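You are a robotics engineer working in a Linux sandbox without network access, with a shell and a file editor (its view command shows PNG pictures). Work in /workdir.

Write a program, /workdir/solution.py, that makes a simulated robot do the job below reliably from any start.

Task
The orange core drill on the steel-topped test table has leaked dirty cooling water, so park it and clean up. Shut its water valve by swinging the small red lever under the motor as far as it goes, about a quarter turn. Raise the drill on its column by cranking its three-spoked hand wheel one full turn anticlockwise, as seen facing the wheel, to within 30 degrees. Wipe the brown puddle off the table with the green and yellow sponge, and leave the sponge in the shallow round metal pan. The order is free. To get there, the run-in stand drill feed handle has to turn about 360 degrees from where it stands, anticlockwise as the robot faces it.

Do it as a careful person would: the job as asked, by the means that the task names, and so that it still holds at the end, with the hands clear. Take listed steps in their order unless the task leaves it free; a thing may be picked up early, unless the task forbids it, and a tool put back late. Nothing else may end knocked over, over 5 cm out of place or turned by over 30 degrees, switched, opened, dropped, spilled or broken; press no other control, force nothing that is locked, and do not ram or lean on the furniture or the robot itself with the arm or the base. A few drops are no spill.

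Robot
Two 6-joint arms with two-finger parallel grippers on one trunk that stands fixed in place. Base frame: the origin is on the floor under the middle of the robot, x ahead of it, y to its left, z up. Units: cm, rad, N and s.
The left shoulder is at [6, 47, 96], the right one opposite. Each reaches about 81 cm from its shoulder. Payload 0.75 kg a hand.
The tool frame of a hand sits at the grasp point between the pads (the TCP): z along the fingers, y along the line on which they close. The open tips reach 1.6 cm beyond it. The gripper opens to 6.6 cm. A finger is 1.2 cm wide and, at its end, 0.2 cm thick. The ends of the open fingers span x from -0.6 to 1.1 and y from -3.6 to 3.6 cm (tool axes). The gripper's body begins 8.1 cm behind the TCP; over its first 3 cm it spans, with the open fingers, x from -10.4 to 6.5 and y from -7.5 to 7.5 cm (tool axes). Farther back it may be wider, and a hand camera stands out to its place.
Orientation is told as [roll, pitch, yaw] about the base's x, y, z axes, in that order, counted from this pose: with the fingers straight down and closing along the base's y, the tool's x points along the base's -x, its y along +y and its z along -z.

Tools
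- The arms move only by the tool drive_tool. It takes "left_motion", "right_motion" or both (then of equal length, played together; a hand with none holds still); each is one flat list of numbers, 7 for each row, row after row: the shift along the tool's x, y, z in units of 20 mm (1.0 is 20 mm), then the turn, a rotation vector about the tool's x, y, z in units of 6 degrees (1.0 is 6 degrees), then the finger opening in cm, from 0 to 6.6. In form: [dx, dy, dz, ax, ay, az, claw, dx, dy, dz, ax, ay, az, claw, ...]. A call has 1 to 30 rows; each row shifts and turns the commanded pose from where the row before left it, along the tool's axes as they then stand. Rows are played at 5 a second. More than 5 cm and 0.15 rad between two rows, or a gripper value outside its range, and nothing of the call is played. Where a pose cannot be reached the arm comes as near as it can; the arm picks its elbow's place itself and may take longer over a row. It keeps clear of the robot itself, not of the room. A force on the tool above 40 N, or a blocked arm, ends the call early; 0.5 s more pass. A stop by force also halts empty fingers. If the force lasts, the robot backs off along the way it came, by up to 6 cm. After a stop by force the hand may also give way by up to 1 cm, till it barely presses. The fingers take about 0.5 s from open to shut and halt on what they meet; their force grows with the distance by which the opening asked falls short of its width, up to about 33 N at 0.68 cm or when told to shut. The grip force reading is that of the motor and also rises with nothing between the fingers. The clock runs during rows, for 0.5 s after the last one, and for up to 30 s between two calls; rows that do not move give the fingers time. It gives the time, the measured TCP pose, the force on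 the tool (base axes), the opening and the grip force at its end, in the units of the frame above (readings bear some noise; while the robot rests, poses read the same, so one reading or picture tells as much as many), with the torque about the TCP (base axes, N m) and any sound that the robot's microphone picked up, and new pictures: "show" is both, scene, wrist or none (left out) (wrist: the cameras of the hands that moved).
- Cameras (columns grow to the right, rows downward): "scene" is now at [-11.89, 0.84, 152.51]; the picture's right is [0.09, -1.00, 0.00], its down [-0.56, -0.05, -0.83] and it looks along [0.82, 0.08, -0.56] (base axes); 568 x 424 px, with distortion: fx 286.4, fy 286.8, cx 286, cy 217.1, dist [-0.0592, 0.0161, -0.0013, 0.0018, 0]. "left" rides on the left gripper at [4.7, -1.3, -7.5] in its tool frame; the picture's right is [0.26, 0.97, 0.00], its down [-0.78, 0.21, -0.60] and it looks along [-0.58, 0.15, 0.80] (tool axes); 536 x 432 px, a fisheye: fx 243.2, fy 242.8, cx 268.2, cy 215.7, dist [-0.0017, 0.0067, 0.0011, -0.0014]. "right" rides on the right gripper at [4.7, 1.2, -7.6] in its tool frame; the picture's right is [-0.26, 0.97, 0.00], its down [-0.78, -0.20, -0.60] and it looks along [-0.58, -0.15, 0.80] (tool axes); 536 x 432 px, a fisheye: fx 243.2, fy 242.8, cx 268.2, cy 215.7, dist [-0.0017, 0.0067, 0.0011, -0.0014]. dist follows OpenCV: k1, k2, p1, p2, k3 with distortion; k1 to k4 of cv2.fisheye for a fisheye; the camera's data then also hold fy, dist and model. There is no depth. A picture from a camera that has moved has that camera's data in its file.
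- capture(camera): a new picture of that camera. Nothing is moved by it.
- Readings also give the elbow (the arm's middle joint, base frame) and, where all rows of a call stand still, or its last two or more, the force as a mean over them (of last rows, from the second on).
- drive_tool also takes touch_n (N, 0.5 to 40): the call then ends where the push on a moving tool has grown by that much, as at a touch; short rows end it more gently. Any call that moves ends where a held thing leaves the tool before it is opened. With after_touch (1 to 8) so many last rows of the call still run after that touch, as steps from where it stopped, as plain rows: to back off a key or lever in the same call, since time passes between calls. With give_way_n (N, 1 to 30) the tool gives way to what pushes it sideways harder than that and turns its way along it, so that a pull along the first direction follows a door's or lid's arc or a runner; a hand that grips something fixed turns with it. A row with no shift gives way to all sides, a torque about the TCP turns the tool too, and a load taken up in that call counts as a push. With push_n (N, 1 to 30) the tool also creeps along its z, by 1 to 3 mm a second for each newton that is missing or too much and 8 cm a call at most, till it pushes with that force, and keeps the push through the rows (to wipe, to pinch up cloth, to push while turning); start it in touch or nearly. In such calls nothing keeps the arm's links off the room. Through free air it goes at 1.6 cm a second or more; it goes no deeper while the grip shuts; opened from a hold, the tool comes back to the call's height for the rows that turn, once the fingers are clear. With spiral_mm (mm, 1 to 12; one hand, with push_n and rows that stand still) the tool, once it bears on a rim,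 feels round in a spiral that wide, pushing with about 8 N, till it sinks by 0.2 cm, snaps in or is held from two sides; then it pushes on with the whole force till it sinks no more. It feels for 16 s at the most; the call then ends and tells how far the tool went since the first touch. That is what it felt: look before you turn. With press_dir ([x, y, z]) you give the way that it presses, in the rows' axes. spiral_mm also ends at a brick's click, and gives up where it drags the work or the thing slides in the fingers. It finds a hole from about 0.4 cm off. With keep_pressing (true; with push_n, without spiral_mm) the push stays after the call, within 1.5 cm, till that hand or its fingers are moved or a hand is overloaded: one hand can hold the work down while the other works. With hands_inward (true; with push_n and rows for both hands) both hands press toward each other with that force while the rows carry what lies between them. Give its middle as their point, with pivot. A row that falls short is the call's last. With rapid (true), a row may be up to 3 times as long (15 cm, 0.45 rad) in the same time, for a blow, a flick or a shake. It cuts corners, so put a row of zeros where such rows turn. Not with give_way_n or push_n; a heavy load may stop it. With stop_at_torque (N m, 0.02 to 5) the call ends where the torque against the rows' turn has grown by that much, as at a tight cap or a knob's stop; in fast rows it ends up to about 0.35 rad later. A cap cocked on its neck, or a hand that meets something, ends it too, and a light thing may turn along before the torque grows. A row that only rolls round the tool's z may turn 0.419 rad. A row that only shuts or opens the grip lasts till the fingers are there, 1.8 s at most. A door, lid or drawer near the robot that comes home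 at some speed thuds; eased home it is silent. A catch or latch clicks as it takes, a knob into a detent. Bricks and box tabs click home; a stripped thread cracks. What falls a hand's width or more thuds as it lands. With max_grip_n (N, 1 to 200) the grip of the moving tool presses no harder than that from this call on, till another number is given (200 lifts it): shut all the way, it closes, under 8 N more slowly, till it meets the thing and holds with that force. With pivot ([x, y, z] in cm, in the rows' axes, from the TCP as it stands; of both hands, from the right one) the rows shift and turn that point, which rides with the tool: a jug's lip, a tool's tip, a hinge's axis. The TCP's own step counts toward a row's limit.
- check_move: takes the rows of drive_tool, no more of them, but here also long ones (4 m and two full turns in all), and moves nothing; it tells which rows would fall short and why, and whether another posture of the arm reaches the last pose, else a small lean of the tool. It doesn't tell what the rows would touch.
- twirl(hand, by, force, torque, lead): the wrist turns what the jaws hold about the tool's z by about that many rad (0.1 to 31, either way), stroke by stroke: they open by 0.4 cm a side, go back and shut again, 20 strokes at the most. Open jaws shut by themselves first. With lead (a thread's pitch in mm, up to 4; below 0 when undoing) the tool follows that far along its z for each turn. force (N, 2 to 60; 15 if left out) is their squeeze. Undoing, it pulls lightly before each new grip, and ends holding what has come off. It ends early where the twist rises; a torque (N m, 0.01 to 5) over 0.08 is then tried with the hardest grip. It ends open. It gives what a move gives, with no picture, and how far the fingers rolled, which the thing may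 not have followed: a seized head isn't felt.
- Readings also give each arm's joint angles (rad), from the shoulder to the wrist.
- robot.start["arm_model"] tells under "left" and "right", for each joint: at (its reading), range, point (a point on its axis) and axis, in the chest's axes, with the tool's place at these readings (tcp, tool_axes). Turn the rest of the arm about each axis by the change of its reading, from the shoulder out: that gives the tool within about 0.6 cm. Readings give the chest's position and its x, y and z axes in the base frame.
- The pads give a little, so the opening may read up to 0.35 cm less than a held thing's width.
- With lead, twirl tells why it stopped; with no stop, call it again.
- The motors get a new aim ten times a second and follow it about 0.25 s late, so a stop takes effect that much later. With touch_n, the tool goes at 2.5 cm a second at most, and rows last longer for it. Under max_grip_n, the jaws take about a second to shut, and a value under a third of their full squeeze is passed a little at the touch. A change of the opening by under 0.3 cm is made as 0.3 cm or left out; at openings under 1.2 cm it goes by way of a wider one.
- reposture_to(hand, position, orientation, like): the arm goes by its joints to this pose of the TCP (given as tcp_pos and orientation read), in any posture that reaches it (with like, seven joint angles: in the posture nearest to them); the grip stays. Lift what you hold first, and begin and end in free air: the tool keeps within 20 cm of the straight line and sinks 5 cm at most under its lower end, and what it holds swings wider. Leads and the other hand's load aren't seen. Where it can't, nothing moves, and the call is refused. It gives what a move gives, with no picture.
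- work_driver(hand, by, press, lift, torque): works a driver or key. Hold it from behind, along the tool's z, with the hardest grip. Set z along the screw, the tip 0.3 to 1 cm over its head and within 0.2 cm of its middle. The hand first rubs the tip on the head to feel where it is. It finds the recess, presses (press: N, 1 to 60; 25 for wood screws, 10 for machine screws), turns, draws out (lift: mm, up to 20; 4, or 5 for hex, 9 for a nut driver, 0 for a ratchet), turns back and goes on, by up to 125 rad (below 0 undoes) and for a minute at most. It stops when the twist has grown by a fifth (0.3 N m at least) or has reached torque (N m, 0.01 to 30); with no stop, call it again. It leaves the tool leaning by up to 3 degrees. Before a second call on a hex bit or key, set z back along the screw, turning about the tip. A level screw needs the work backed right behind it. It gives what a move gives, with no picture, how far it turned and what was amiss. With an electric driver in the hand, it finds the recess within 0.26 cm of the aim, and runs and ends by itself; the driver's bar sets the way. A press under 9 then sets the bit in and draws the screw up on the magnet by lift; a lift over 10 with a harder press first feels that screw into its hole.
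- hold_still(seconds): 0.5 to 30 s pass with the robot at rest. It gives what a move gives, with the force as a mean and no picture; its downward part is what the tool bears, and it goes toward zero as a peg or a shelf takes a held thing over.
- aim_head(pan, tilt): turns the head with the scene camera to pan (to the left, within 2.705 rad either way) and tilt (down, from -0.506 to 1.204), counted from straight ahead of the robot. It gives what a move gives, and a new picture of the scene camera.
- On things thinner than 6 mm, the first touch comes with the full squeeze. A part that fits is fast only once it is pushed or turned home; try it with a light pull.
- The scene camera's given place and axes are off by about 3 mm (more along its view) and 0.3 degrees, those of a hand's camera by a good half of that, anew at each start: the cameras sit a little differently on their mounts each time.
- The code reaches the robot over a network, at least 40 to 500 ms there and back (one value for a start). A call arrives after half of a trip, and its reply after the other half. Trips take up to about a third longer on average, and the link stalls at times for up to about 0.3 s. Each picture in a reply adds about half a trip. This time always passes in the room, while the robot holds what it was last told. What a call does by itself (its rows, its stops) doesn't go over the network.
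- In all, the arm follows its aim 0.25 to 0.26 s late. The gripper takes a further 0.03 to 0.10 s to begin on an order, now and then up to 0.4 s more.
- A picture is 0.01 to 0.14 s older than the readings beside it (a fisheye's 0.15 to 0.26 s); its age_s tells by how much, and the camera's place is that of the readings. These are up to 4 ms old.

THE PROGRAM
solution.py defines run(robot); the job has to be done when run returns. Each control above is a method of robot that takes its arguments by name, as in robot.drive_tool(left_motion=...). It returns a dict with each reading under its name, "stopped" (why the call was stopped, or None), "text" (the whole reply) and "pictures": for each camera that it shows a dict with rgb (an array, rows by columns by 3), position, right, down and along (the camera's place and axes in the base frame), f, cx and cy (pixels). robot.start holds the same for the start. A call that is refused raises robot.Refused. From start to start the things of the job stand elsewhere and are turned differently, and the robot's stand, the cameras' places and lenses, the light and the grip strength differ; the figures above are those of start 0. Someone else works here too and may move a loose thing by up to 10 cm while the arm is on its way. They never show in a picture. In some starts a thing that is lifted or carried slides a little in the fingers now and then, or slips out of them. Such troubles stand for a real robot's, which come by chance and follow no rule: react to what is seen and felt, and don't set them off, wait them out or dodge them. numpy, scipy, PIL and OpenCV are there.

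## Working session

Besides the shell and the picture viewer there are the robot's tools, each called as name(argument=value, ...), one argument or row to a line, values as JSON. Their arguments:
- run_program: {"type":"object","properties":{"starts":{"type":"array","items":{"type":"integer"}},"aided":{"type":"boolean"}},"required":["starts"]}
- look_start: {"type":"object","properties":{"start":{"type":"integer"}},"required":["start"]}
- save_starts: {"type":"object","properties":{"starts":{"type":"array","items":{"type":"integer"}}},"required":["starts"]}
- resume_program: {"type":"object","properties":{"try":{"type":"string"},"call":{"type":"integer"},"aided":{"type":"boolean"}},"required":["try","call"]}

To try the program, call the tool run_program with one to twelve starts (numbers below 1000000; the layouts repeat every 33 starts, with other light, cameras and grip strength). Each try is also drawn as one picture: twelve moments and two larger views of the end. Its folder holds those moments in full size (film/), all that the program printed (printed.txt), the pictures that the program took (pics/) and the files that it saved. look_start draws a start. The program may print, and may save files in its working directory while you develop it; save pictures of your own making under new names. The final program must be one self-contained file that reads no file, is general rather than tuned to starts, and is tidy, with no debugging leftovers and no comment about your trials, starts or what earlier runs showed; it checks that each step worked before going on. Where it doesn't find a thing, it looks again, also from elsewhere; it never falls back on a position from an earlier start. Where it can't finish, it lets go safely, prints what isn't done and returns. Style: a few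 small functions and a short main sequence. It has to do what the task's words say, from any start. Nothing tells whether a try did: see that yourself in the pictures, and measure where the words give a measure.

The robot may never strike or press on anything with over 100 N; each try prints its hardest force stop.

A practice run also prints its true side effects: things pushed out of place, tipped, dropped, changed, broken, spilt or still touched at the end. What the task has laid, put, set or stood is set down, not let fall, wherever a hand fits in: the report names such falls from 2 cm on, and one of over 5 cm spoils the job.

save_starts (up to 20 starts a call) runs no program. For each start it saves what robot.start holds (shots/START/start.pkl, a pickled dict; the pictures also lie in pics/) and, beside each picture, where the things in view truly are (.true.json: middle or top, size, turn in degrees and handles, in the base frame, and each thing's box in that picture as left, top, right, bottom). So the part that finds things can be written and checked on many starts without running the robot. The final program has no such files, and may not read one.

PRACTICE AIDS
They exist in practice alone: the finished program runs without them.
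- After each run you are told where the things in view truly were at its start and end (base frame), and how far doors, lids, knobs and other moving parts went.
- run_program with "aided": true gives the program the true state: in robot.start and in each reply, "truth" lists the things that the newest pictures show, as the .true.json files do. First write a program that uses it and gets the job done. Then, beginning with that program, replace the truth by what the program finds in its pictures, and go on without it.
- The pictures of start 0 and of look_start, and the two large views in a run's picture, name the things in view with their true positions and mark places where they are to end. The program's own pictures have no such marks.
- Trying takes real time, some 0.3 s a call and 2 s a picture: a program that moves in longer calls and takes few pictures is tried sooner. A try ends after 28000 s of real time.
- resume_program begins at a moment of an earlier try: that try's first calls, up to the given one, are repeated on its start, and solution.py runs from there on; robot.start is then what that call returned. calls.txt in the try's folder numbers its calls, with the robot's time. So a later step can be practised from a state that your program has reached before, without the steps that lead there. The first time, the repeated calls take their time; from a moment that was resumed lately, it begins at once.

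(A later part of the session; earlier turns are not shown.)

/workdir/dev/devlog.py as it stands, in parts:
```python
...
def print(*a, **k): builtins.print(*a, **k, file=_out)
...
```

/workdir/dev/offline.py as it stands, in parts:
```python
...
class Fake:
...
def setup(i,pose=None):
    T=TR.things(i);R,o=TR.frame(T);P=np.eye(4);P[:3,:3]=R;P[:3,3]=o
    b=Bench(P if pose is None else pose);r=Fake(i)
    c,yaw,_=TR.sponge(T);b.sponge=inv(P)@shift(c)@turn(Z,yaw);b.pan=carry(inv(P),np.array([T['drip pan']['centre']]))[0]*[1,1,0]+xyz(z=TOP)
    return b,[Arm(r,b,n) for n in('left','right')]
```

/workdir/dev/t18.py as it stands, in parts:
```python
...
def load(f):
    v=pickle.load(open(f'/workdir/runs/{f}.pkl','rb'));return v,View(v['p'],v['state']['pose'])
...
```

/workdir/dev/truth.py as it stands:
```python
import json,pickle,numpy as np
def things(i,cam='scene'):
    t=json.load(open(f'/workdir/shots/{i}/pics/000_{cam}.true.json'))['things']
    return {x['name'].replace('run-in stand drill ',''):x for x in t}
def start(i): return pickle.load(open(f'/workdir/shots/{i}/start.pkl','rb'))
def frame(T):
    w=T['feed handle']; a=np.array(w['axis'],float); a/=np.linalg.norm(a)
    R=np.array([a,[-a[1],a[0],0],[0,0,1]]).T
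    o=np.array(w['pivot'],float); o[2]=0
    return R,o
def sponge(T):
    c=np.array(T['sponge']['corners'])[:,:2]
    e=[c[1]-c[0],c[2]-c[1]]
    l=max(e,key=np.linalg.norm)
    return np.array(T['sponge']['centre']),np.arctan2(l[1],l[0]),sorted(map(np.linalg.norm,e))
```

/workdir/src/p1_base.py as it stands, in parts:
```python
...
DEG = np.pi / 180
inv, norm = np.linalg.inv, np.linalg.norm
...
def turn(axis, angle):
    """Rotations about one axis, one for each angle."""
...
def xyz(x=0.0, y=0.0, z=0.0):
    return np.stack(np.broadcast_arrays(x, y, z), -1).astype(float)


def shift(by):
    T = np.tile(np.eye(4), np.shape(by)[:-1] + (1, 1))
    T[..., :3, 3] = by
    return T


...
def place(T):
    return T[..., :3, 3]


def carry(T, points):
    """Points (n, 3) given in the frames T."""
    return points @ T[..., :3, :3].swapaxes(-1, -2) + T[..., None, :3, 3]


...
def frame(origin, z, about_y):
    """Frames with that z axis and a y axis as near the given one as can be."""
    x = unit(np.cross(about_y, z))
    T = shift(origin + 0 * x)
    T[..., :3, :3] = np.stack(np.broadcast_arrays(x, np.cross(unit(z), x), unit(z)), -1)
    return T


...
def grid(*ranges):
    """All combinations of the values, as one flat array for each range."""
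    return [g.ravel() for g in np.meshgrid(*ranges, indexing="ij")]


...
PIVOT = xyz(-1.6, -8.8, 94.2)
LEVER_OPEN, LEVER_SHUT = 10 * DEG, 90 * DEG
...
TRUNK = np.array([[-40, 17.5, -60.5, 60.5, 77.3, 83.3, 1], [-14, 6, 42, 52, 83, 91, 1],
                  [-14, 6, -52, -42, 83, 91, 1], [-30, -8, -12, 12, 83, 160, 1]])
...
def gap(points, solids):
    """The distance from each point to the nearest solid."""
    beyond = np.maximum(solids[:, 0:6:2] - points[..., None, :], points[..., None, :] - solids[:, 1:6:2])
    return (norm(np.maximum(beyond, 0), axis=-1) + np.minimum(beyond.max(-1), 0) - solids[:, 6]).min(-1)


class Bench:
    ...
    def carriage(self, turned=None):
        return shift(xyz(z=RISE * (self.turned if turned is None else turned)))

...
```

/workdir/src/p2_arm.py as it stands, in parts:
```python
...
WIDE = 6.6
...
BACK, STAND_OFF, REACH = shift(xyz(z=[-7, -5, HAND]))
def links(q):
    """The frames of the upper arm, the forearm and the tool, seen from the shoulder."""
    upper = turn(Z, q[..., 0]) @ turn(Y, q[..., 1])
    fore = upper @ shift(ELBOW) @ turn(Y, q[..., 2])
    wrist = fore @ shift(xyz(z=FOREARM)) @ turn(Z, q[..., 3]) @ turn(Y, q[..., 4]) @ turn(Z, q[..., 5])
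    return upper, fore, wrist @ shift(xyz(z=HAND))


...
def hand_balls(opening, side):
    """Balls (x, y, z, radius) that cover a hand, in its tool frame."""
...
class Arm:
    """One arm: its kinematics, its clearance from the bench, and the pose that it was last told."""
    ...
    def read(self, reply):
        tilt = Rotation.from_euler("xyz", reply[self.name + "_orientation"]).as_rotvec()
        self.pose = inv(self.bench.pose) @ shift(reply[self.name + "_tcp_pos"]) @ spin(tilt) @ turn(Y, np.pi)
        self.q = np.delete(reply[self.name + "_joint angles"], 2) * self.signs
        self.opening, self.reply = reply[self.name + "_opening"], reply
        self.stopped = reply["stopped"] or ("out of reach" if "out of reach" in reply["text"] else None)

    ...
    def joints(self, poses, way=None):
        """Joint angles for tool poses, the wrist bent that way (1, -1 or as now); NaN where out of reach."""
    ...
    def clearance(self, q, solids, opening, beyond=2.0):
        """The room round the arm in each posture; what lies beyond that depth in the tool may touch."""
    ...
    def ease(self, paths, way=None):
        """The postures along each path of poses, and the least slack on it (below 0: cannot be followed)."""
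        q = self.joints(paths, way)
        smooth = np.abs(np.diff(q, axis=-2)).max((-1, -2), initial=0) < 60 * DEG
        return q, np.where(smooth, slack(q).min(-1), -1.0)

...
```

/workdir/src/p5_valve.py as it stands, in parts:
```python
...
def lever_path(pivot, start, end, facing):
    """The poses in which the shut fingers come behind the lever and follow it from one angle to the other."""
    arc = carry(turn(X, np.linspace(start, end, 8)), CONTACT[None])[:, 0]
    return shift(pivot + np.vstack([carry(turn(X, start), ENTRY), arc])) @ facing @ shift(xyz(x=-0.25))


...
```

```bash
cd /workdir; sed -n 76,112p runs/037_start171/log.txt | cut -c1-420; grep -n "REFUSED" runs/0[23]*/log.txt | cut -c1-330 | grep -v 037_start171 | tail; grep -E "shut_valve|push_lever" runs/036_start39/log.txt | cut -c1-170 | head -30
```

```text
135.9 r crank<stroke<raise n10 [-11.1  -6.5 104.6] lag [-0.7 -1.9 -0.6] F [18 22 12] op 2.1 [  -8  -56  147  -48   67 -144]  
138.8 r crank<stroke<raise n10 [-11.1 -11.3 108.8] lag [-0.9 -2.   0.3] F [10 21  3] op 2.1 [  -7  -55  147  -65   77 -154]  
141.3 r crank<stroke<raise n5 [-11.1 -12.1 109.4] lag [-0.9 -1.7  0.7] F [13 21  1] op 2.0 [  -8  -55  147  -68   78 -156]  
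142.6 r crank<stroke<raise n2 [-11.1 -12.  109.5] lag [ 0.  -0.1  0.9] F [ 10 -12 -20] op 2.0 [  -8  -55  147  -67   79 -157]  
144.5 r grip<stroke<raise_ n3 [-11.1 -12.  109.8] lag [-0.  -0.1  0.6] F [ 1  5 -6] op 6.6 [  -8  -55  146  -67   79 -158]  
146.4 r stroke<raise_drill n5 [-16.   -8.1 112.7] lag [-0.   0.3  0.3] F [  1 -11  -7] op 6.6 [  32  -53  140  -66  117 -145]  
      view 9 scene scene_view<raise_drill<carry_out 
   > seen_turn 352.1
157.3 r travel<shut_valve< n1 [-23.1  -7.2 107.2] lag [-0.   0.   0.4] F [ 5  1 -6] op 6.6 [  13  -63  133  -28  111 -114] valve None 
159.2 r travel<shut_valve< n1 [-30.8   0.6 111. ] lag [0.1 0.  0.4] F [ 2  2 -5] op 6.6 [-10 -72 125  12 105 -87] valve None 
160.7 r travel<shut_valve< n1 [-30.8   5.6 106.3] lag [-0.   0.3 -0. ] F [-4  1  3] op 6.6 [-18 -57 134  28 105 -64] valve None 
162.1 r travel<shut_valve< n1 [-30.9   9.5 103.6] lag [ 0.1  0.2 -0. ] F [-3 -1  6] op 6.6 [-27 -41 144  45 105 -42] valve None 
163.6 r travel<shut_valve< n1 [-28.8  12.5 103.1] lag [0.1 0.1 0. ] F [-1  1  6] op 6.6 [-37 -25 155  62 105 -20] valve None 
165.1 r travel<shut_valve< n1 [-20.4  12.1 102.8] lag [ 0.3 -0.   0. ] F [ 2 -1  7] op 6.6 [-53 -16 158  75 102  -5] valve None 
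166.5 r travel<shut_valve< n1 [-14.6   7.8 102.8] lag [ 0.1 -0.1  0.1] F [3 1 5] op 6.6 [-68  -2 162  82 107  13] valve None 
167.9 r travel<shut_valve< n1 [-10.2   1.  101.9] lag [-0.  -0.1  0.1] F [ 4 -2  5] op 6.6 [-83  13 164  90 114  32] valve None 
   REFUSED it found no way there; nothing moved [-82.8  12.8 164.4  90.  113.6  31.8] [-101.4   21.9  168.7  105.9  108.2   49.4]
169.8 r travel<shut_valve< n1 [-7.9 -3.9 99.9] lag [-0.  -0.1 -0.1] F [ 3 -4  6] op 6.6 [-92  17 166  98 111  40] valve None 
   REFUSED it found no way there; nothing moved [-91.6  17.4 166.1  97.8 111.1  39.9] [-101.4   21.9  168.7  105.9  108.2   49.4]
   REFUSED it found no way there; nothing moved [-91.6  17.4 166.1  97.8 111.1  39.9] [-101.4   21.9  168.7  105.9  108.2   49.4]
171.8 r travel<shut_valve< n1 [-7.2 -6.7 98.7] lag [-0.1 -0.1 -0.1] F [ 4 -3  6] op 6.6 [-96  20 167 102 110  44] valve None 
   REFUSED it found no way there; nothing moved [-96.   19.8 166.9 101.7 109.8  44.2] [-101.4   21.9  168.7  105.9  108.2   49.4]
Trying again to shut the water valve: the right arm did not get where it was sent.
173.8 r grip<let_go<carry_ n3 [-7.2 -6.7 98.6] lag [-0.1 -0.   0. ] F [ 3 -3  7] op 6.6 [-96  20 167 102 110  44]  
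   REFUSED it found no way there; nothing moved [-96.1  19.9 167.  101.8 109.8  44.2] [-101.4   21.9  168.7  105.9  108.2   49.4]
   REFUSED it found no way there; nothing moved [-96.1  19.9 167.  101.8 109.8  44.2] [-101.4   21.9  168.7  105.9  108.2   49.4]
   REFUSED it found no way there; nothing moved [-96.1  19.9 167.  101.8 109.8  44.2] [-101.4   21.9  168.7  105.9  108.2   49.4]
   REFUSED it found no way there; nothing moved [-96.1  19.9 167.  101.8 109.8  44.2] [-101.4   21.9  168.7  105.9  108.2   49.4]
NOT DONE: could not shut the water valve: the right arm did not get where it was sent.
177.2 r grip<let_go<carry_ n3 [-7.3 -6.7 98.6] lag [-0. -0.  0.] F [ 3 -2  6] op 6.6 [-96  20 167 102 110  44]  
195.0 r travel<go_home<car n1 [-8.1 -9.6 98.2] lag [ 0.  -0.2  0.4] F [  0   3 -12] op 6.6 [-109    9  162   88  100   41]  
196.5 r travel<go_home<car n1 [ -8.5 -20.3  96.3] lag [ 0.  -0.4  0.6] F [  1   0 -11] op 6.6 [-122    2  147   78   84   47]  
197.9 r travel<go_home<car n1 [ -9.6 -21.4 107.5] lag [-0.1  0.2  1. ] F [ 2 -2 -8] op 6.6 [-122   -9  128   69  100   29]  
199.4 r travel<go_home<car n1 [-13.7 -17.6 117.5] lag [-0.1  0.5  0.7] F [ 1 -2 -6] op 6.6 [-122  -20  109   59  118   12]  
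200.9 r travel<go_home<car n1 [-14.8  -6.3 119.2] lag [-0.3  0.5  0.2] F [ 4 -7  7] op 6.6 [-103  -36  110   53  118    5]  
202.4 r travel<go_home<car n1 [-20.9   2.2 119. ] lag [-0.3  0.2 -0. ] F [ 3 -3  7] op 6.6 [-83 -52 112  46 118  -3]  
203.9 r travel<go_home<car n1 [-29.7   6.  117.5] lag [ 0.  -0.1 -0. ] F [3 2 9] op 6.6 [-65 -67 114  41 119 -12]  
runs/029_start20/log.txt:17:REFUSED it found no way there; nothing moved [ 34.9  34.1  63.2 111.6 -70.5  11. ] [10.9  1.6 74.4 63.9  9.8 22.5]
runs/036_start39/log.txt:5:   REFUSED it found no way there; nothing moved [ 22.3 -49.2 100.5  46.9  34.    9.9] [ 42.8 -80.4 110.5  98.1 -40.4  17.9]
111.5 r travel<shut_valve< n1 [-18.2  -5.5 135.7] lag [-0.4 -0.4  0.6] F [ 1  4 -6] op 6.6 [  0 -70 144  40 -57 -50] valve 80.0 
112.8 r travel<shut_valve< n1 [-26.1 -11.7 143.6] lag [-0.5 -0.5  0.4] F [ 1  5 -4] op 6.6 [ -7 -78 129  47 -41 -47] valve 80.0 
115.0 r travel<shut_valve< n1 [-21.5   2.8 136.7] lag [ 0.8 -0.1 -0.3] F [-6 -2  0] op 6.6 [-55 -79 131  88  28 -19] valve 80.0 
116.5 r travel<shut_valve< n1 [-18.3   5.8 131.7] lag [ 0.5 -0.2 -0.1] F [-6  1  2] op 6.6 [-70 -75 138 101  52  -5] valve 80.0 
118.0 r travel<shut_valve< n1 [-18.8   6.1 129.7] lag [ 0.3 -0.5  0. ] F [-3  7  3] op 6.6 [-95 -71 144 119  86   9] valve 80.0 
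119.4 r travel<shut_valve< n1 [-22.4   5.1 127.9] lag [ 0.  -0.5  0.2] F [-2  9  3] op 6.6 [-117  -68  151  135  116   24] valve 80.0 
120.9 r travel<shut_valve< n1 [-15.6  -9.9 124.4] lag [ 0.1 -0.3  0. ] F [0 6 1] op 6.6 [-120  -40  151  124  114   30] valve 80.0 
122.4 r travel<shut_valve< n1 [-11.7 -20.4 113.8] lag [ 0.  -0.3  0.1] F [-2  9  2] op 6.6 [-123  -11  152  113  112   36] valve 80.0 
123.8 r travel<shut_valve< n1 [-10.5 -24.  100.8] lag [-0.1 -0.1 -0.1] F [2 3 6] op 6.6 [-125   17  152  102  109   41] valve 80.0 
125.2 r travel<shut_valve< n1 [ -6.5 -11.4  97.1] lag [-0.1  0.3 -0.1] F [ 2 -4  6] op 6.6 [-105   21  155   92  105   34] valve 80.0 
126.2 r move<shut_valve<ca n2 [ -5.8 -10.5  97.3] lag [-0.   0.1  0.5] F [  1  -6 -14] op 6.6 [-102   20  155   94  105   35] valve 80.0 
      view 8 right hand_view<shut_valve<carry_out valve 80.0
128.1 r move<shut_valve<ca n4 [-6.3 -6.9 98. ] lag [-0.1  0.1  0.6] F [  2  -5 -16] op 6.6 [-96  17 161  99 105  31] valve 80.0 
      view 9 right hand_view<shut_valve<carry_out valve 80.0
130.1 r grip<push_lever<sh n3 [-6.3 -6.8 98. ] lag [-0.1  0.   0.5] F [  2  -4 -12] op 0.0 [-96  17 162  99 105  31] valve 80.0 
131.3 r move<push_lever<sh n3 [-4.1 -8.7 98.3] lag [ 0.2 -0.2  0. ] F [-7  4  7] op 0.0 [-94  17 156 102 104  36] valve 80.0 
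132.7 r move<push_lever<sh n3 [-2.  -7.5 98.8] lag [ 0.1 -0.1  0.8] F [ -5   2 -14] op 0.0 [-87  16 155 110 102  39] valve 80.0 
137.1 r push_lever<shut_va n20 [ -1.8  -2.4 101. ] lag [-0.2  0.7  3.2] F [-1  0  0] op 0.0 [-77  13 154 111 104  40] valve 0.0 STOP 19 : F at 48 N 
138.2 r push_lever<shut_va n2 [ -2.2  -3.4 100.8] lag [ 0.3 -0.2 -0. ] F [-3  4 -4] op 0.0 [-80  13 154 108 104  39] valve 0.0 
139.7 r push_lever<shut_va n4 [-5.3 -6.5 99.8] lag [-0.3 -0.2 -0.5] F [ 2 -1  6] op 0.0 [-93  15 154  95 107  35] valve 0.0 
141.4 r grip<push_lever<sh n3 [-5.4 -6.5 99.8] lag [-0.3 -0.2 -0.5] F [ 3 -2  0] op 6.6 [-93  16 154  95 107  35] valve 0.0 
143.3 r move<shut_valve<ca n6 [-6.2 -7.7 98.3] lag [-0.1 -0.1 -0.5] F [ 3 -3  1] op 6.6 [-97  17 160  99 105  32] valve 0.0 
      view 10 right hand_view<shut_valve<carry_out valve 0.0
```

```bash
cd /workdir; cat dev/offline.py; cat > dev/t50.py <<'E'
exec(open('/workdir/dev/offline.py').read())
for run in sorted(glob.glob('/workdir/runs/0[23]*')):
    try: L=pickle.load(open(run+'/log.pkl','rb'))
    except Exception: continue
    L=[e for e in L if 'q' in e]
    if not L: continue
    e=max(L,key=lambda e:e['q'][2])
    if e['q'][2]>158*DEG: print(run.split('/')[-1],e['h'],e['who'][:30],(e['q']/DEG).round(0), e['r']['stopped'])
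E
python3 dev/t50.py
```

```text
import sys,glob,pickle,time
sys.path.insert(0,'/workdir/dev')
import truth as TR
for f in sorted(glob.glob('/workdir/src/p*.py')): exec(open(f).read())
np.set_printoptions(precision=1,suppress=True,linewidth=200)
class Fake:
    def __init__(s,i): s.start=TR.start(i)
def setup(i,pose=None):
    T=TR.things(i);R,o=TR.frame(T);P=np.eye(4);P[:3,:3]=R;P[:3,3]=o
    b=Bench(P if pose is None else pose);r=Fake(i)
    c,yaw,_=TR.sponge(T);b.sponge=inv(P)@shift(c)@turn(Z,yaw);b.pan=carry(inv(P),np.array([T['drip pan']['centre']]))[0]*[1,1,0]+xyz(z=TOP)
    return b,[Arm(r,b,n) for n in('left','right')]
030_start6 right move<push_lever<shut_valve [-89.  19. 164. 105.  91.  -4.] None
036_start39 right stroke<raise_drill<carry_out [  8. -55. 168.  32. -88. -48.] None
037_start171 right travel<stroke<raise_drill<carr [ -6. -67. 171.   6. -57. -47.] None
```

```bash
cd /workdir; cat > dev/t51.py <<'E'
exec(open('/workdir/dev/offline.py').read())
for run in ['037_start171','036_start39','030_start6']:
    L=pickle.load(open('/workdir/runs/'+run+'/log.pkl','rb'))
    e=[e for e in L if 'shut_valve' in e['who']][0]
    b,arms=setup(6,e['bench']);arm=arms[1];b.turned=e['turned'];prev=L[[id(x) for x in L].index(id(e))-1];arm.q=prev['q']
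    pivot=PIVOT+place(b.carriage())
    plans, solids, leans = [], arm.bench.solids(), np.arange(-30, 31, 15) * DEG
    for yaw, pitch, roll, way in zip(*grid(leans, leans, 2 * leans, [-1, 1])):
        facing = turn(Z, yaw) @ turn(Y, pitch) @ frame(xyz(), xyz(x=1), xyz(y=-1)) @ turn(Z, roll)
        path = lever_path(pivot, LEVER_OPEN, LEVER_SHUT, facing)
        q, spare = arm.ease(np.r_[[path[0] @ STAND_OFF], path], way)
        if spare > 0:
            room = min(arm.clearance(q, solids, 0, beyond=-5).min(), 3)
            worth = min(spare, 25 * DEG) + 0.3 * room - 0.4 * norm([yaw, pitch, roll / 2]) + 0.02 * way * arm.q[4]
            look=shift(pivot)@lever_path(xyz(), 30 * DEG, LEVER_SHUT, facing)[1] @ STAND_OFF@shift(xyz(z=-1))
            ql=arm.joints(look,way)
            if room>0.5: plans.append((worth,yaw/DEG,pitch/DEG,roll/DEG,way,spare/DEG,room,ql/DEG,arm.clearance(ql,solids,WIDE)))
    print(run,b.turned/DEG,place(arm.shoulder))
    for p in sorted(plans,key=lambda p:-p[0])[:14]: print('  %.2f yaw %3.0f pitch %3.0f roll %3.0f way %d spare %.0f room %.1f'%p[:7],p[7].round(),'%.1f'%p[8])
E
python3 dev/t51.py; sed -n 1,75p runs/037_start171/log.txt | cut -c1-170
```

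```text
037_start171 352.1283954302327 [-32.1  -5.3  96. ]
  0.76 yaw  15 pitch -15 roll  60 way 1 spare 11 room 2.6 [-101.   22.  169.  106.  108.   49.] 1.8
  0.75 yaw  15 pitch -15 roll -30 way 1 spare 11 room 2.3 [-102.   22.  168.  106.  108.  -40.] 2.1
  0.74 yaw  30 pitch -15 roll -30 way 1 spare 19 room 2.1 [-106.   21.  156.   91.  105.  -26.] 1.4
  0.73 yaw  30 pitch -15 roll   0 way 1 spare 19 room 2.0 [-106.   21.  156.   90.  105.    3.] 1.9
  0.64 yaw  15 pitch -15 roll   0 way 1 spare 11 room 1.8 [-102.   22.  168.  106.  108.  -11.] 0.7
  0.61 yaw  30 pitch -15 roll  30 way 1 spare 19 room 1.7 [-106.   21.  156.   90.  105.   33.] 1.1
  0.55 yaw -30 pitch -15 roll -60 way 1 spare 11 room 2.1 [   2.   21.  166. -101.  106.  -53.] 3.3
  0.53 yaw -30 pitch   0 roll  30 way 1 spare 9 room 1.9 [  6.  -8. 166. -98.  87.   8.] 3.5
  0.52 yaw  15 pitch   0 roll  30 way 1 spare 12 room 1.4 [-106.  -11.  170.  103.   85.   51.] 2.0
  0.52 yaw -30 pitch   0 roll -30 way 1 spare 9 room 1.9 [  6.  -8. 167. -98.  87. -52.] 3.3
  0.52 yaw  30 pitch   0 roll   0 way 1 spare 20 room 1.2 [-109.   -1.  157.   87.   91.   24.] 1.2
  0.52 yaw -30 pitch  15 roll   0 way 1 spare 14 room 1.5 [  2. -30. 161. -86.  71. -52.] 2.9
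  0.48 yaw -30 pitch   0 roll   0 way 1 spare 9 room 1.7 [  6.  -8. 166. -98.  87. -22.] 3.0
  0.46 yaw  30 pitch -15 roll  60 way 1 spare 19 room 1.4 [-106.   20.  157.   90.  105.   63.] 2.6
036_start39 347.7567908604651 [-32.6  -4.7  96. ]
  0.73 yaw  30 pitch -15 roll  30 way 1 spare 20 room 2.2 [-105.   21.  155.   91.  105.   34.] 1.4
  0.56 yaw  15 pitch -15 roll  60 way 1 spare 12 room 2.1 [-101.   22.  167.  107.  108.   51.] 2.6
  0.50 yaw -30 pitch  15 roll   0 way -1 spare 14 room 1.5 [ -1. -30. 161.  91. -68. 129.] 2.8
  0.50 yaw -30 pitch   0 roll -30 way -1 spare 9 room 1.8 [  3.  -8. 167.  78. -86. 129.] 3.1
  0.48 yaw -30 pitch -15 roll -60 way 1 spare 11 room 2.1 [  -1.   21.  166. -104.  107.  -53.] 3.2
  0.47 yaw -30 pitch   0 roll  30 way 1 spare 9 room 1.9 [   3.   -8.  166. -101.   86.    9.] 3.3
  0.46 yaw -30 pitch   0 roll   0 way -1 spare 8 room 1.7 [  3.  -8. 167.  79. -86. 159.] 3.0
  0.45 yaw -30 pitch  15 roll   0 way 1 spare 14 room 1.5 [ -1. -30. 161. -89.  68. -51.] 2.8
  0.44 yaw -30 pitch   0 roll -30 way 1 spare 9 room 1.8 [   3.   -8.  167. -102.   86.  -51.] 3.1
  0.44 yaw  30 pitch -15 roll -30 way 1 spare 21 room 1.2 [-105.   21.  154.   91.  105.  -25.] 1.4
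  0.43 yaw  30 pitch -15 roll  30 way -1 spare 0 room 2.2 [-105.   21.  155.  -89. -105. -146.] 1.4
  0.42 yaw  15 pitch -15 roll   0 way 1 spare 13 room 1.2 [-101.   22.  167.  106.  108.   -9.] 1.2
  0.42 yaw -30 pitch   0 roll   0 way 1 spare 9 room 1.7 [   3.   -8.  167. -101.   86.  -21.] 3.0
  0.42 yaw  15 pitch -15 roll -30 way 1 spare 13 room 1.3 [-101.   22.  167.  106.  108.  -39.] 2.7
030_start6 -0.3716045697674864 [-32.5  -4.5  96. ]
  0.59 yaw  30 pitch   0 roll   0 way 1 spare 21 room 1.4 [-108.   27.  153.   87.   90.   -0.] 1.2
  0.57 yaw  30 pitch   0 roll -30 way 1 spare 21 room 1.4 [-108.   27.  153.   87.   90.  -30.] 0.7
  0.41 yaw  30 pitch   0 roll -30 way -1 spare 15 room 1.4 [-108.   27.  153.  -93.  -90.  150.] 0.7
  0.38 yaw  30 pitch   0 roll -60 way 1 spare 21 room 0.9 [-108.   26.  153.   87.   90.  -59.] 1.4
  0.25 yaw  15 pitch  15 roll  60 way 1 spare 12 room 0.9 [-102.   -1.  168.  104.   71.   73.] 1.8
  0.21 yaw  30 pitch   0 roll -60 way -1 spare 15 room 0.9 [-108.   26.  153.  -93.  -90.  121.] 1.4
  0.19 yaw  15 pitch  15 roll  60 way -1 spare 12 room 0.9 [-102.   -1.  168.  -76.  -71. -107.] 1.8
      view 1 scene scene_view<raise_drill<carry_out 
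   > seen_turn 0.1
  3.9 r travel<stroke<rais n1 [-11.6  24.  118. ] lag [-0.4 -0.2  0.9] F [7 8 9] op 6.6 [  7 -28 108   7  51 -14]  
   REFUSED it found no way there; nothing moved [  6.7 -28.5 107.8   7.   50.6 -14.4] [ 19.7 -51.1 142.8  23.3 -68.  -44.4]
  6.3 r travel<stroke<rais n1 [-11.3  26.4 120.3] lag [-0.3 -0.3  1. ] F [6 9 7] op 6.6 [ 10 -33 122  12  16 -24]  
  8.2 r travel<stroke<rais n1 [-12.2  23.3 123.9] lag [-0.4 -0.4  0.8] F [5 9 6] op 6.6 [ 13 -39 136  17 -20 -32]  
  9.9 r travel<stroke<rais n1 [-14.4  15.3 125.9] lag [-0.3 -0.5  0.5] F [7 7 3] op 6.6 [ 16 -46 150  20 -55 -39]  
 11.8 r travel<stroke<rais n1 [-18.4   3.7 124.9] lag [-0.2 -0.2  0. ] F [4 1 5] op 6.6 [ 19 -52 164  25 -91 -48]  
 13.0 r travel<stroke<rais n1 [-16.6   0.4 120.8] lag [-0.1 -0.4  0. ] F [3 7 3] op 6.6 [ 14 -53 170  32 -94 -50]  
      view 2 right hand_view<stroke<raise_drill<carry_out 
   > seen_turn 6.5
 16.1 r move<stroke<raise_ n7 [-12.8   1.5 126.4] lag [0.2 0.2 0.4] F [-10  -3  -4] op 6.6 [-10 -52 158  17 -72 -37]  
 17.3 r move<stroke<raise_ n1 [-12.3   2.  126.2] lag [0.2 0.2 0.4] F [-9 -3 -6] op 6.6 [-10 -52 158  17 -71 -37]  
 19.2 r grip<stroke<raise_ n3 [-12.2   1.8 126.2] lag [0.  0.4 0.4] F [-10  -9   0] op 2.0 [-11 -52 158  17 -70 -37]  
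 22.0 r crank<stroke<raise n11 [-12.4   6.6 125.6] lag [ 0.6  3.5 -3.8] F [-4 -1  4] op 2.0 [-11 -52 157   4 -61 -41]  STOP 10 : F at 54 N 
 24.3 r crank<stroke<raise n12 [-12.4   8.2 125. ] lag [ 0.7  4.5 -6.7] F [-4 -3  3] op 2.0 [-12 -52 157  -1 -57 -42]  STOP 7 : F at 56 N 
 26.0 r crank<stroke<raise n11 [-12.4   8.9 124.7] lag [ 0.8  4.6 -7.8] F [-3 -2  1] op 2.0 [-11 -52 156  -2 -55 -44]  STOP 5 : F at 56 N 
 27.8 r crank<stroke<raise n11 [-12.5   9.1 124.6] lag [ 0.8  4.6 -8.3] F [-2  0  4] op 2.0 [-11 -52 156  -3 -54 -45]  STOP 5 : F at 60 N 
 29.5 r crank<stroke<raise n11 [-12.4   9.3 124.5] lag [ 0.8  4.5 -8.4] F [-1  5  3] op 2.0 [-12 -52 156  -5 -54 -44]  STOP 4 : F at 61 N 
 31.1 r crank<stroke<raise n11 [-12.5   9.6 124.4] lag [ 0.8  4.3 -8.4] F [-4  0  2] op 2.0 [-11 -52 156  -4 -53 -45]  STOP 4 : F at 60 N 
 32.9 r crank<stroke<raise n11 [-12.4   9.7 124.3] lag [ 0.8  4.3 -8.5] F [-1 -1  2] op 2.0 [-12 -52 156  -6 -53 -44]  STOP 4 : F at 63 N 
 34.1 r crank<stroke<raise n1 [-12.2   9.6 124.5] lag [-0.2  0.1  0.8] F [-13  -6 -16] op 1.9 [-12 -53 155  -5 -51 -43]  
 36.1 r grip<stroke<raise_ n3 [-12.2   9.5 125. ] lag [-0.2  0.2  0.3] F [-1  2 -5] op 6.6 [-12 -53 155  -6 -50 -43]  
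 38.1 r stroke<raise_drill n5 [-16.5   6.1 121.1] lag [-0.2  0.1 -0.2] F [9 6 3] op 6.6 [-19 -69 166 -14 -47 -33]  
      view 3 scene scene_view<raise_drill<carry_out 
   > seen_turn 27.0
 40.3 r travel<stroke<rais n1 [-16.8   4.9 119.8] lag [ 0.2  0.2 -0.2] F [-9 -8  8] op 6.6 [ -6 -67 171   6 -57 -47]  
      view 4 right hand_view<stroke<raise_drill<carry_out 
   > seen_turn 31.0
 43.4 r move<stroke<raise_ n7 [-12.1   8.7 123.5] lag [0.2 0.  0.5] F [-11  -6  -2] op 6.6 [-10 -50 158   1 -58 -45]  
 45.8 r grip<stroke<raise_ n3 [-12.    8.7 123.5] lag [0.1 0.1 0.4] F [-9 -4  0] op 2.0 [-10 -50 158   0 -58 -44]  
 49.4 r crank<stroke<raise n12 [-11.9  13.3 119.1] lag [ 0.2  0.9 -2.7] F [18  5 31] op 2.0 [-11 -50 158 -16 -44 -50]  
 51.2 r crank<stroke<raise n10 [-11.9  14.1 117.8] lag [ 0.2  1.5 -7.4] F [-4 -2  3] op 2.0 [-10 -50 158 -19 -41 -52]  STOP 4 : F at 46 N 
 54.2 r crank<stroke<raise n11 [-11.8  15.6 112.1] lag [ 0.  0. -3.] F [19 20 26] op 2.1 [-11 -50 158 -39 -27 -50]  
 57.6 r crank<stroke<raise n10 [-11.5  14.6 106. ] lag [-0.4 -0.1 -2.4] F [10 16 21] op 2.1 [-12 -50 158 -76 -15 -32]  
 59.2 r crank<stroke<raise n3 [-11.5  14.5 106. ] lag [0.  0.1 1.1] F [-1  8 -4] op 2.1 [-12 -50 157 -86 -15 -22]  
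 61.3 r grip<stroke<raise_ n3 [-11.4  14.6 106.7] lag [-0.1  0.   0.4] F [-2  5 -1] op 6.6 [-12 -50 156 -85 -15 -22]  
 63.2 r stroke<raise_drill n5 [-15.9   9.5 108.7] lag [-0.2  0.  -0.1] F [6 0 5] op 6.6 [ -44  -71  157 -111  -51    3]  
      view 5 scene scene_view<raise_drill<carry_out 
   > seen_turn 107.5
 66.2 r travel<stroke<rais n1 [-16.8  10.7 109.6] lag [-0.1  0.1  0.2] F [ 2 -2  5] op 6.6 [ -42  -71  158 -106  -52    4]  
 68.7 r travel<stroke<rais n1 [-28.3   7.3 135.2] lag [-0.4 -0.3  0.6] F [ 3  2 -5] op 6.6 [-25 -72 146 -37 -60  10]  
 71.2 r travel<stroke<rais n1 [-28.9 -14.7 142.6] lag [-0.3 -0.3  0.2] F [ 4  3 -4] op 6.6 [ -9 -74 134  31 -69  16]  
 73.7 r travel<stroke<rais n1 [-17.2 -17.5 130.9] lag [-0.2 -0.2  0.3] F [ 0  5 -5] op 6.6 [  6 -75 121  99 -78  23]  
 76.1 r travel<stroke<rais n1 [-25.9  -1.8 124.7] lag [-0.1 -0.1  0.3] F [ 0  5 -6] op 6.6 [ 23 -76 109 167 -86  29]  
 77.7 r travel<stroke<rais n1 [-19.3  -1.8 112.6] lag [ 0.1  0.3 -0.2] F [-1 -5  2] op 6.6 [ 25 -66 127 147 -96  36]  
 79.3 r travel<stroke<rais n1 [-16.2  -6.4 105.9] lag [ 0.1 -0.   0.1] F [ 1 -5  5] op 6.6 [  27  -55  146  127 -104   42]  
      view 6 right hand_view<stroke<raise_drill<carry_out 
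   > seen_turn 110.6
 82.3 r move<stroke<raise_ n7 [-11.5 -10.6 102.5] lag [ 0.1 -0.  -0. ] F [-7 -1  7] op 6.6 [-10 -53 154 120 -71  27]  
 84.3 r grip<stroke<raise_ n3 [-11.5 -10.6 102.3] lag [ 0.1 -0.   0.1] F [-5 -6  0] op 2.2 [-10 -53 154 120 -70  27]  
 87.6 r crank<stroke<raise n11 [-11.4 -13.7 108. ] lag [-0.3 -1.1  1.8] F [-12  35  -7] op 2.2 [ -8 -53 154 103 -81  16]  
 90.6 r crank<stroke<raise n10 [-11.4 -14.5 114.9] lag [-0.5 -0.6  1.9] F [ -5  17 -14] op 2.2 [ -8 -53 154  84 -86   4]  
 93.5 r crank<stroke<raise n10 [-11.7 -12.4 121.3] lag [-0.3  0.3  1.7] F [-12  10 -16] op 2.2 [ -9 -52 154  63 -86  -8]  
 96.6 r crank<stroke<raise n10 [-11.9  -8.2 126.2] lag [0.2 1.6 0.7] F [  3 -11  -3] op 2.2 [-11 -53 154  45 -81 -21]  
 99.5 r crank<stroke<raise n10 [-12.2  -2.9 129. ] lag [ 0.8  2.4 -1. ] F [ 11 -18  18] op 2.2 [-11 -53 153  29 -73 -33]  
101.5 r crank<stroke<raise n5 [-12.2  -2.2 129.2] lag [ 0.8  2.4 -1.2] F [ 11 -20  17] op 2.2 [-11 -53 153  28 -72 -34]  
103.0 r crank<stroke<raise n3 [-12.2  -2.2 129.3] lag [ 0.  -0.   0.9] F [-18   3 -27] op 2.2 [-10 -54 153  28 -70 -35]  
104.7 r grip<stroke<raise_ n3 [-12.2  -2.3 129.7] lag [0.1 0.  0.5] F [-6 -1 -4] op 6.6 [-10 -54 152  29 -70 -36]  
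106.6 r stroke<raise_drill n5 [-16.3  -1.3 124.6] lag [-0.3 -0.2  0.1] F [6 7 4] op 6.6 [ 16 -58 163  37 -90 -54]  
      view 7 scene scene_view<raise_drill<carry_out 
   > seen_turn 225.6
109.4 r travel<stroke<rais n1 [-18.7   0.9 125.2] lag [-0.2 -0.   0.1] F [ 3 10  2] op 6.6 [ 32 -63 164  36 -88 -55]  
110.9 r travel<stroke<rais n1 [-21.1   2.2 125.6] lag [-0.2 -0.   0.1] F [-1 10  4] op 6.6 [ 47 -69 165  35 -85 -55]  
112.7 r travel<stroke<rais n1 [-17.4   8.7 123.5] lag [0.1 0.3 0.4] F [-7 -8 -8] op 6.6 [ 28 -67 159  41 -50 -76]  
115.3 r travel<stroke<rais n1 [-15.   13.8 116.7] lag [0.1 0.2 0.5] F [ -7  -3 -10] op 6.6 [ -11  -62  145   54   22 -119]  
117.3 r travel<stroke<rais n1 [-18.   14.  116.4] lag [0.2 0.1 0.4] F [-9  2 -8] op 6.6 [ -30  -60  139   63   57 -142]  
118.7 r travel<stroke<rais n1 [-16.3   9.2 112.1] lag [ 0.1 -0.2  0.2] F [5 0 8] op 6.6 [ -36  -70  147   51   49 -149]  
      view 8 right hand_view<stroke<raise_drill<carry_out 
   > seen_turn 231.1
121.5 r move<stroke<raise_ n6 [-12.   13.1 109.1] lag [ 0.2  0.1 -0.1] F [-2 -5  6] op 6.6 [ -10  -55  149   28   20 -131]  
123.5 r grip<stroke<raise_ n3 [-11.9  13.4 109.6] lag [ 0.1 -0.2 -0.5] F [7 8 6] op 2.1 [ -10  -55  148   30   19 -133]  
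127.0 r crank<stroke<raise n12 [-11.6   9.4 104.6] lag [-0.  -0.9 -1.4] F [11 19 13] op 2.1 [  -9  -54  149   -1   31 -122]  
129.9 r crank<stroke<raise n10 [-11.3   4.5 102.5] lag [-0.3 -1.1 -1. ] F [21 18  8] op 2.1 [ -10  -55  148  -18   43 -127]  
132.9 r crank<stroke<raise n10 [-11.1  -1.  102.5] lag [-0.5 -1.4 -0.9] F [23 18  8] op 2.1 [  -9  -55  147  -33   56 -135]  
```

```bash
cd /workdir; cat > dev/t52.py <<'E'
exec(open('/workdir/dev/offline.py').read())
L=pickle.load(open('/workdir/runs/037_start171/log.pkl','rb'))
b,arms=setup(6,L[0]['bench']);arm=arms[1]
def parts(arm,q):
    upper, fore, tool = (arm.shoulder @ T for T in links(q))
    hand = hand_balls(WIDE, arm.side)
    points = np.concatenate([carry(upper, xyz([0, 0, 0, 6], 0, [18, 24, 30, 30])), carry(fore, xyz(z=[5, 10, 15, 20, 25])), carry(tool, hand[:, :3])], -2)
    radii = np.r_[np.full(9, 3.8), hand[:, 3]]
    a=gap(carry(arm.bench.pose, points), TRUNK)-radii; s=norm(points - place(arm.shoulder), axis=-1) - 6-radii
    return a.min(),a.argmin(),s.min(),s.argmin(),len(points)
for q in ([-101.4,21.9,168.7,105.9,108.2,49.4],[-96,19.8,166.9,101.7,109.8,44.2],[-6,-67,171,6,-57,-47],[-89,19,164,105,91,-4],[19.7,-51.1,142.8,23.3,-68,-44.4],[42.8,-80.4,110.5,98.1,-40.4,17.9]):
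    print(q,parts(arm,np.array(q)*DEG))
best=[]
for run in sorted(glob.glob('/workdir/runs/03*')):
    try: L=pickle.load(open(run+'/log.pkl','rb'))
    except Exception: continue
    b.pose=L[0]['bench']
    A={n:Arm(Fake(6),b,n) for n in('left','right')}
    r=[(parts(A[e['h']],e['q']),e) for e in L]
    for k in (0,2):
        p,e=min(r,key=lambda x:x[0][k]);best.append((p[k],k,p[k+1],run.split('/')[-1],e['who'][:24],(e['q']/DEG).round()))
for x in sorted(best,key=lambda x:x[0])[:16]: print(x)
E
python3 dev/t52.py
```

```text
[-101.4, 21.9, 168.7, 105.9, 108.2, 49.4] (np.float64(1.8294234396744802), np.int64(31), np.float64(2.4008956824011927), np.int64(8), 32)
[-96, 19.8, 166.9, 101.7, 109.8, 44.2] (np.float64(3.0855049597353883), np.int64(31), np.float64(3.162694215034125), np.int64(8), 32)
[-6, -67, 171, 6, -57, -47] (np.float64(7.243160312806933), np.int64(0), np.float64(1.3994109344036003), np.int64(31), 32)
[-89, 19, 164, 105, 91, -4] (np.float64(-0.9629397761251526), np.int64(27), np.float64(4.405585621072491), np.int64(8), 32)
[19.7, -51.1, 142.8, 23.3, -68, -44.4] (np.float64(11.51333503768809), np.int64(0), np.float64(8.2), np.int64(0), 32)
[42.8, -80.4, 110.5, 98.1, -40.4, 17.9] (np.float64(5.884367869358923), np.int64(0), np.float64(8.2), np.int64(0), 32)
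(np.float64(-1.0046343787839391), 0, np.int64(27), '030_start6', 'move<push_lever<shut_val', array([-89.,  19., 164., 105.,  91.,  -4.]))
(np.float64(-0.27867900989492966), 0, np.int64(9), '037_start193', 'move<lay<use_sponge', array([ 85.,  18., 139., -27.,  54., 163.]))
(np.float64(-0.17048305901894878), 0, np.int64(9), '030_start28', 'move<ferry<over_pan', array([ 81.,  10., 142., -26.,  52., 157.]))
(np.float64(0.5378242122359609), 0, np.int64(9), '036_start61', 'move<ferry<over_pan', array([ 83.,  11., 141., -25.,  52., 157.]))
(np.float64(1.3003413362870884), 0, np.int64(27), '036_start39', 'grip<push_lever<shut_val', array([-96.,  17., 162.,  99., 105.,  31.]))
(np.float64(1.5932845422415296), 2, np.int64(31), '037_start171', 'travel<stroke<raise_dril', array([ -6., -67., 171.,   6., -57., -47.]))
(np.float64(2.5088084624678304), 0, np.int64(27), '037_start171', 'travel<go_home<carry_out', array([-109.,    9.,  162.,   88.,  100.,   41.]))
(np.float64(2.699792882195175), 2, np.int64(8), '036_start39', 'stroke<raise_drill<carry', array([  8., -55., 168.,  32., -88., -48.]))
(np.float64(4.364585134767904), 2, np.int64(8), '030_start6', 'move<push_lever<shut_val', array([-89.,  19., 164., 105.,  91.,  -4.]))
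(np.float64(8.199999999999989), 2, np.int64(0), '030_start2', 'move<let_go<clean_up', array([-26.,  55.,  49.,  32.,  53., -61.]))
(np.float64(8.199999999999989), 2, np.int64(0), '030_start28', 'move<stroke<raise_drill', array([-28.,  23.,  83.,  62.,  31.,  35.]))
(np.float64(8.199999999999989), 2, np.int64(0), '030_start9', 'travel<approach<nudge<cl', array([ -4.,  -2.,  86., -14.,  88.,  14.]))
(np.float64(8.199999999999989), 2, np.int64(0), '036_start43', 'grip<stroke<raise_drill<', array([ 21.,  26.,  72.,  17., -59., -26.]))
(np.float64(8.199999999999989), 2, np.int64(0), '036_start61', 'travel<stroke<raise_dril', array([-26.,   4.,  95.,  52.,  62.,  28.]))
(np.float64(8.199999999999989), 2, np.int64(0), '037_start203', 'travel<approach<take<use', array([-10.,   2.,  85.,  13.,  91., -28.]))
(np.float64(8.199999999999989), 2, np.int64(0), '037_start210', 'stroke<raise_drill<carry', array([ 32.,  23., 102.,  22., -87., -28.]))
```

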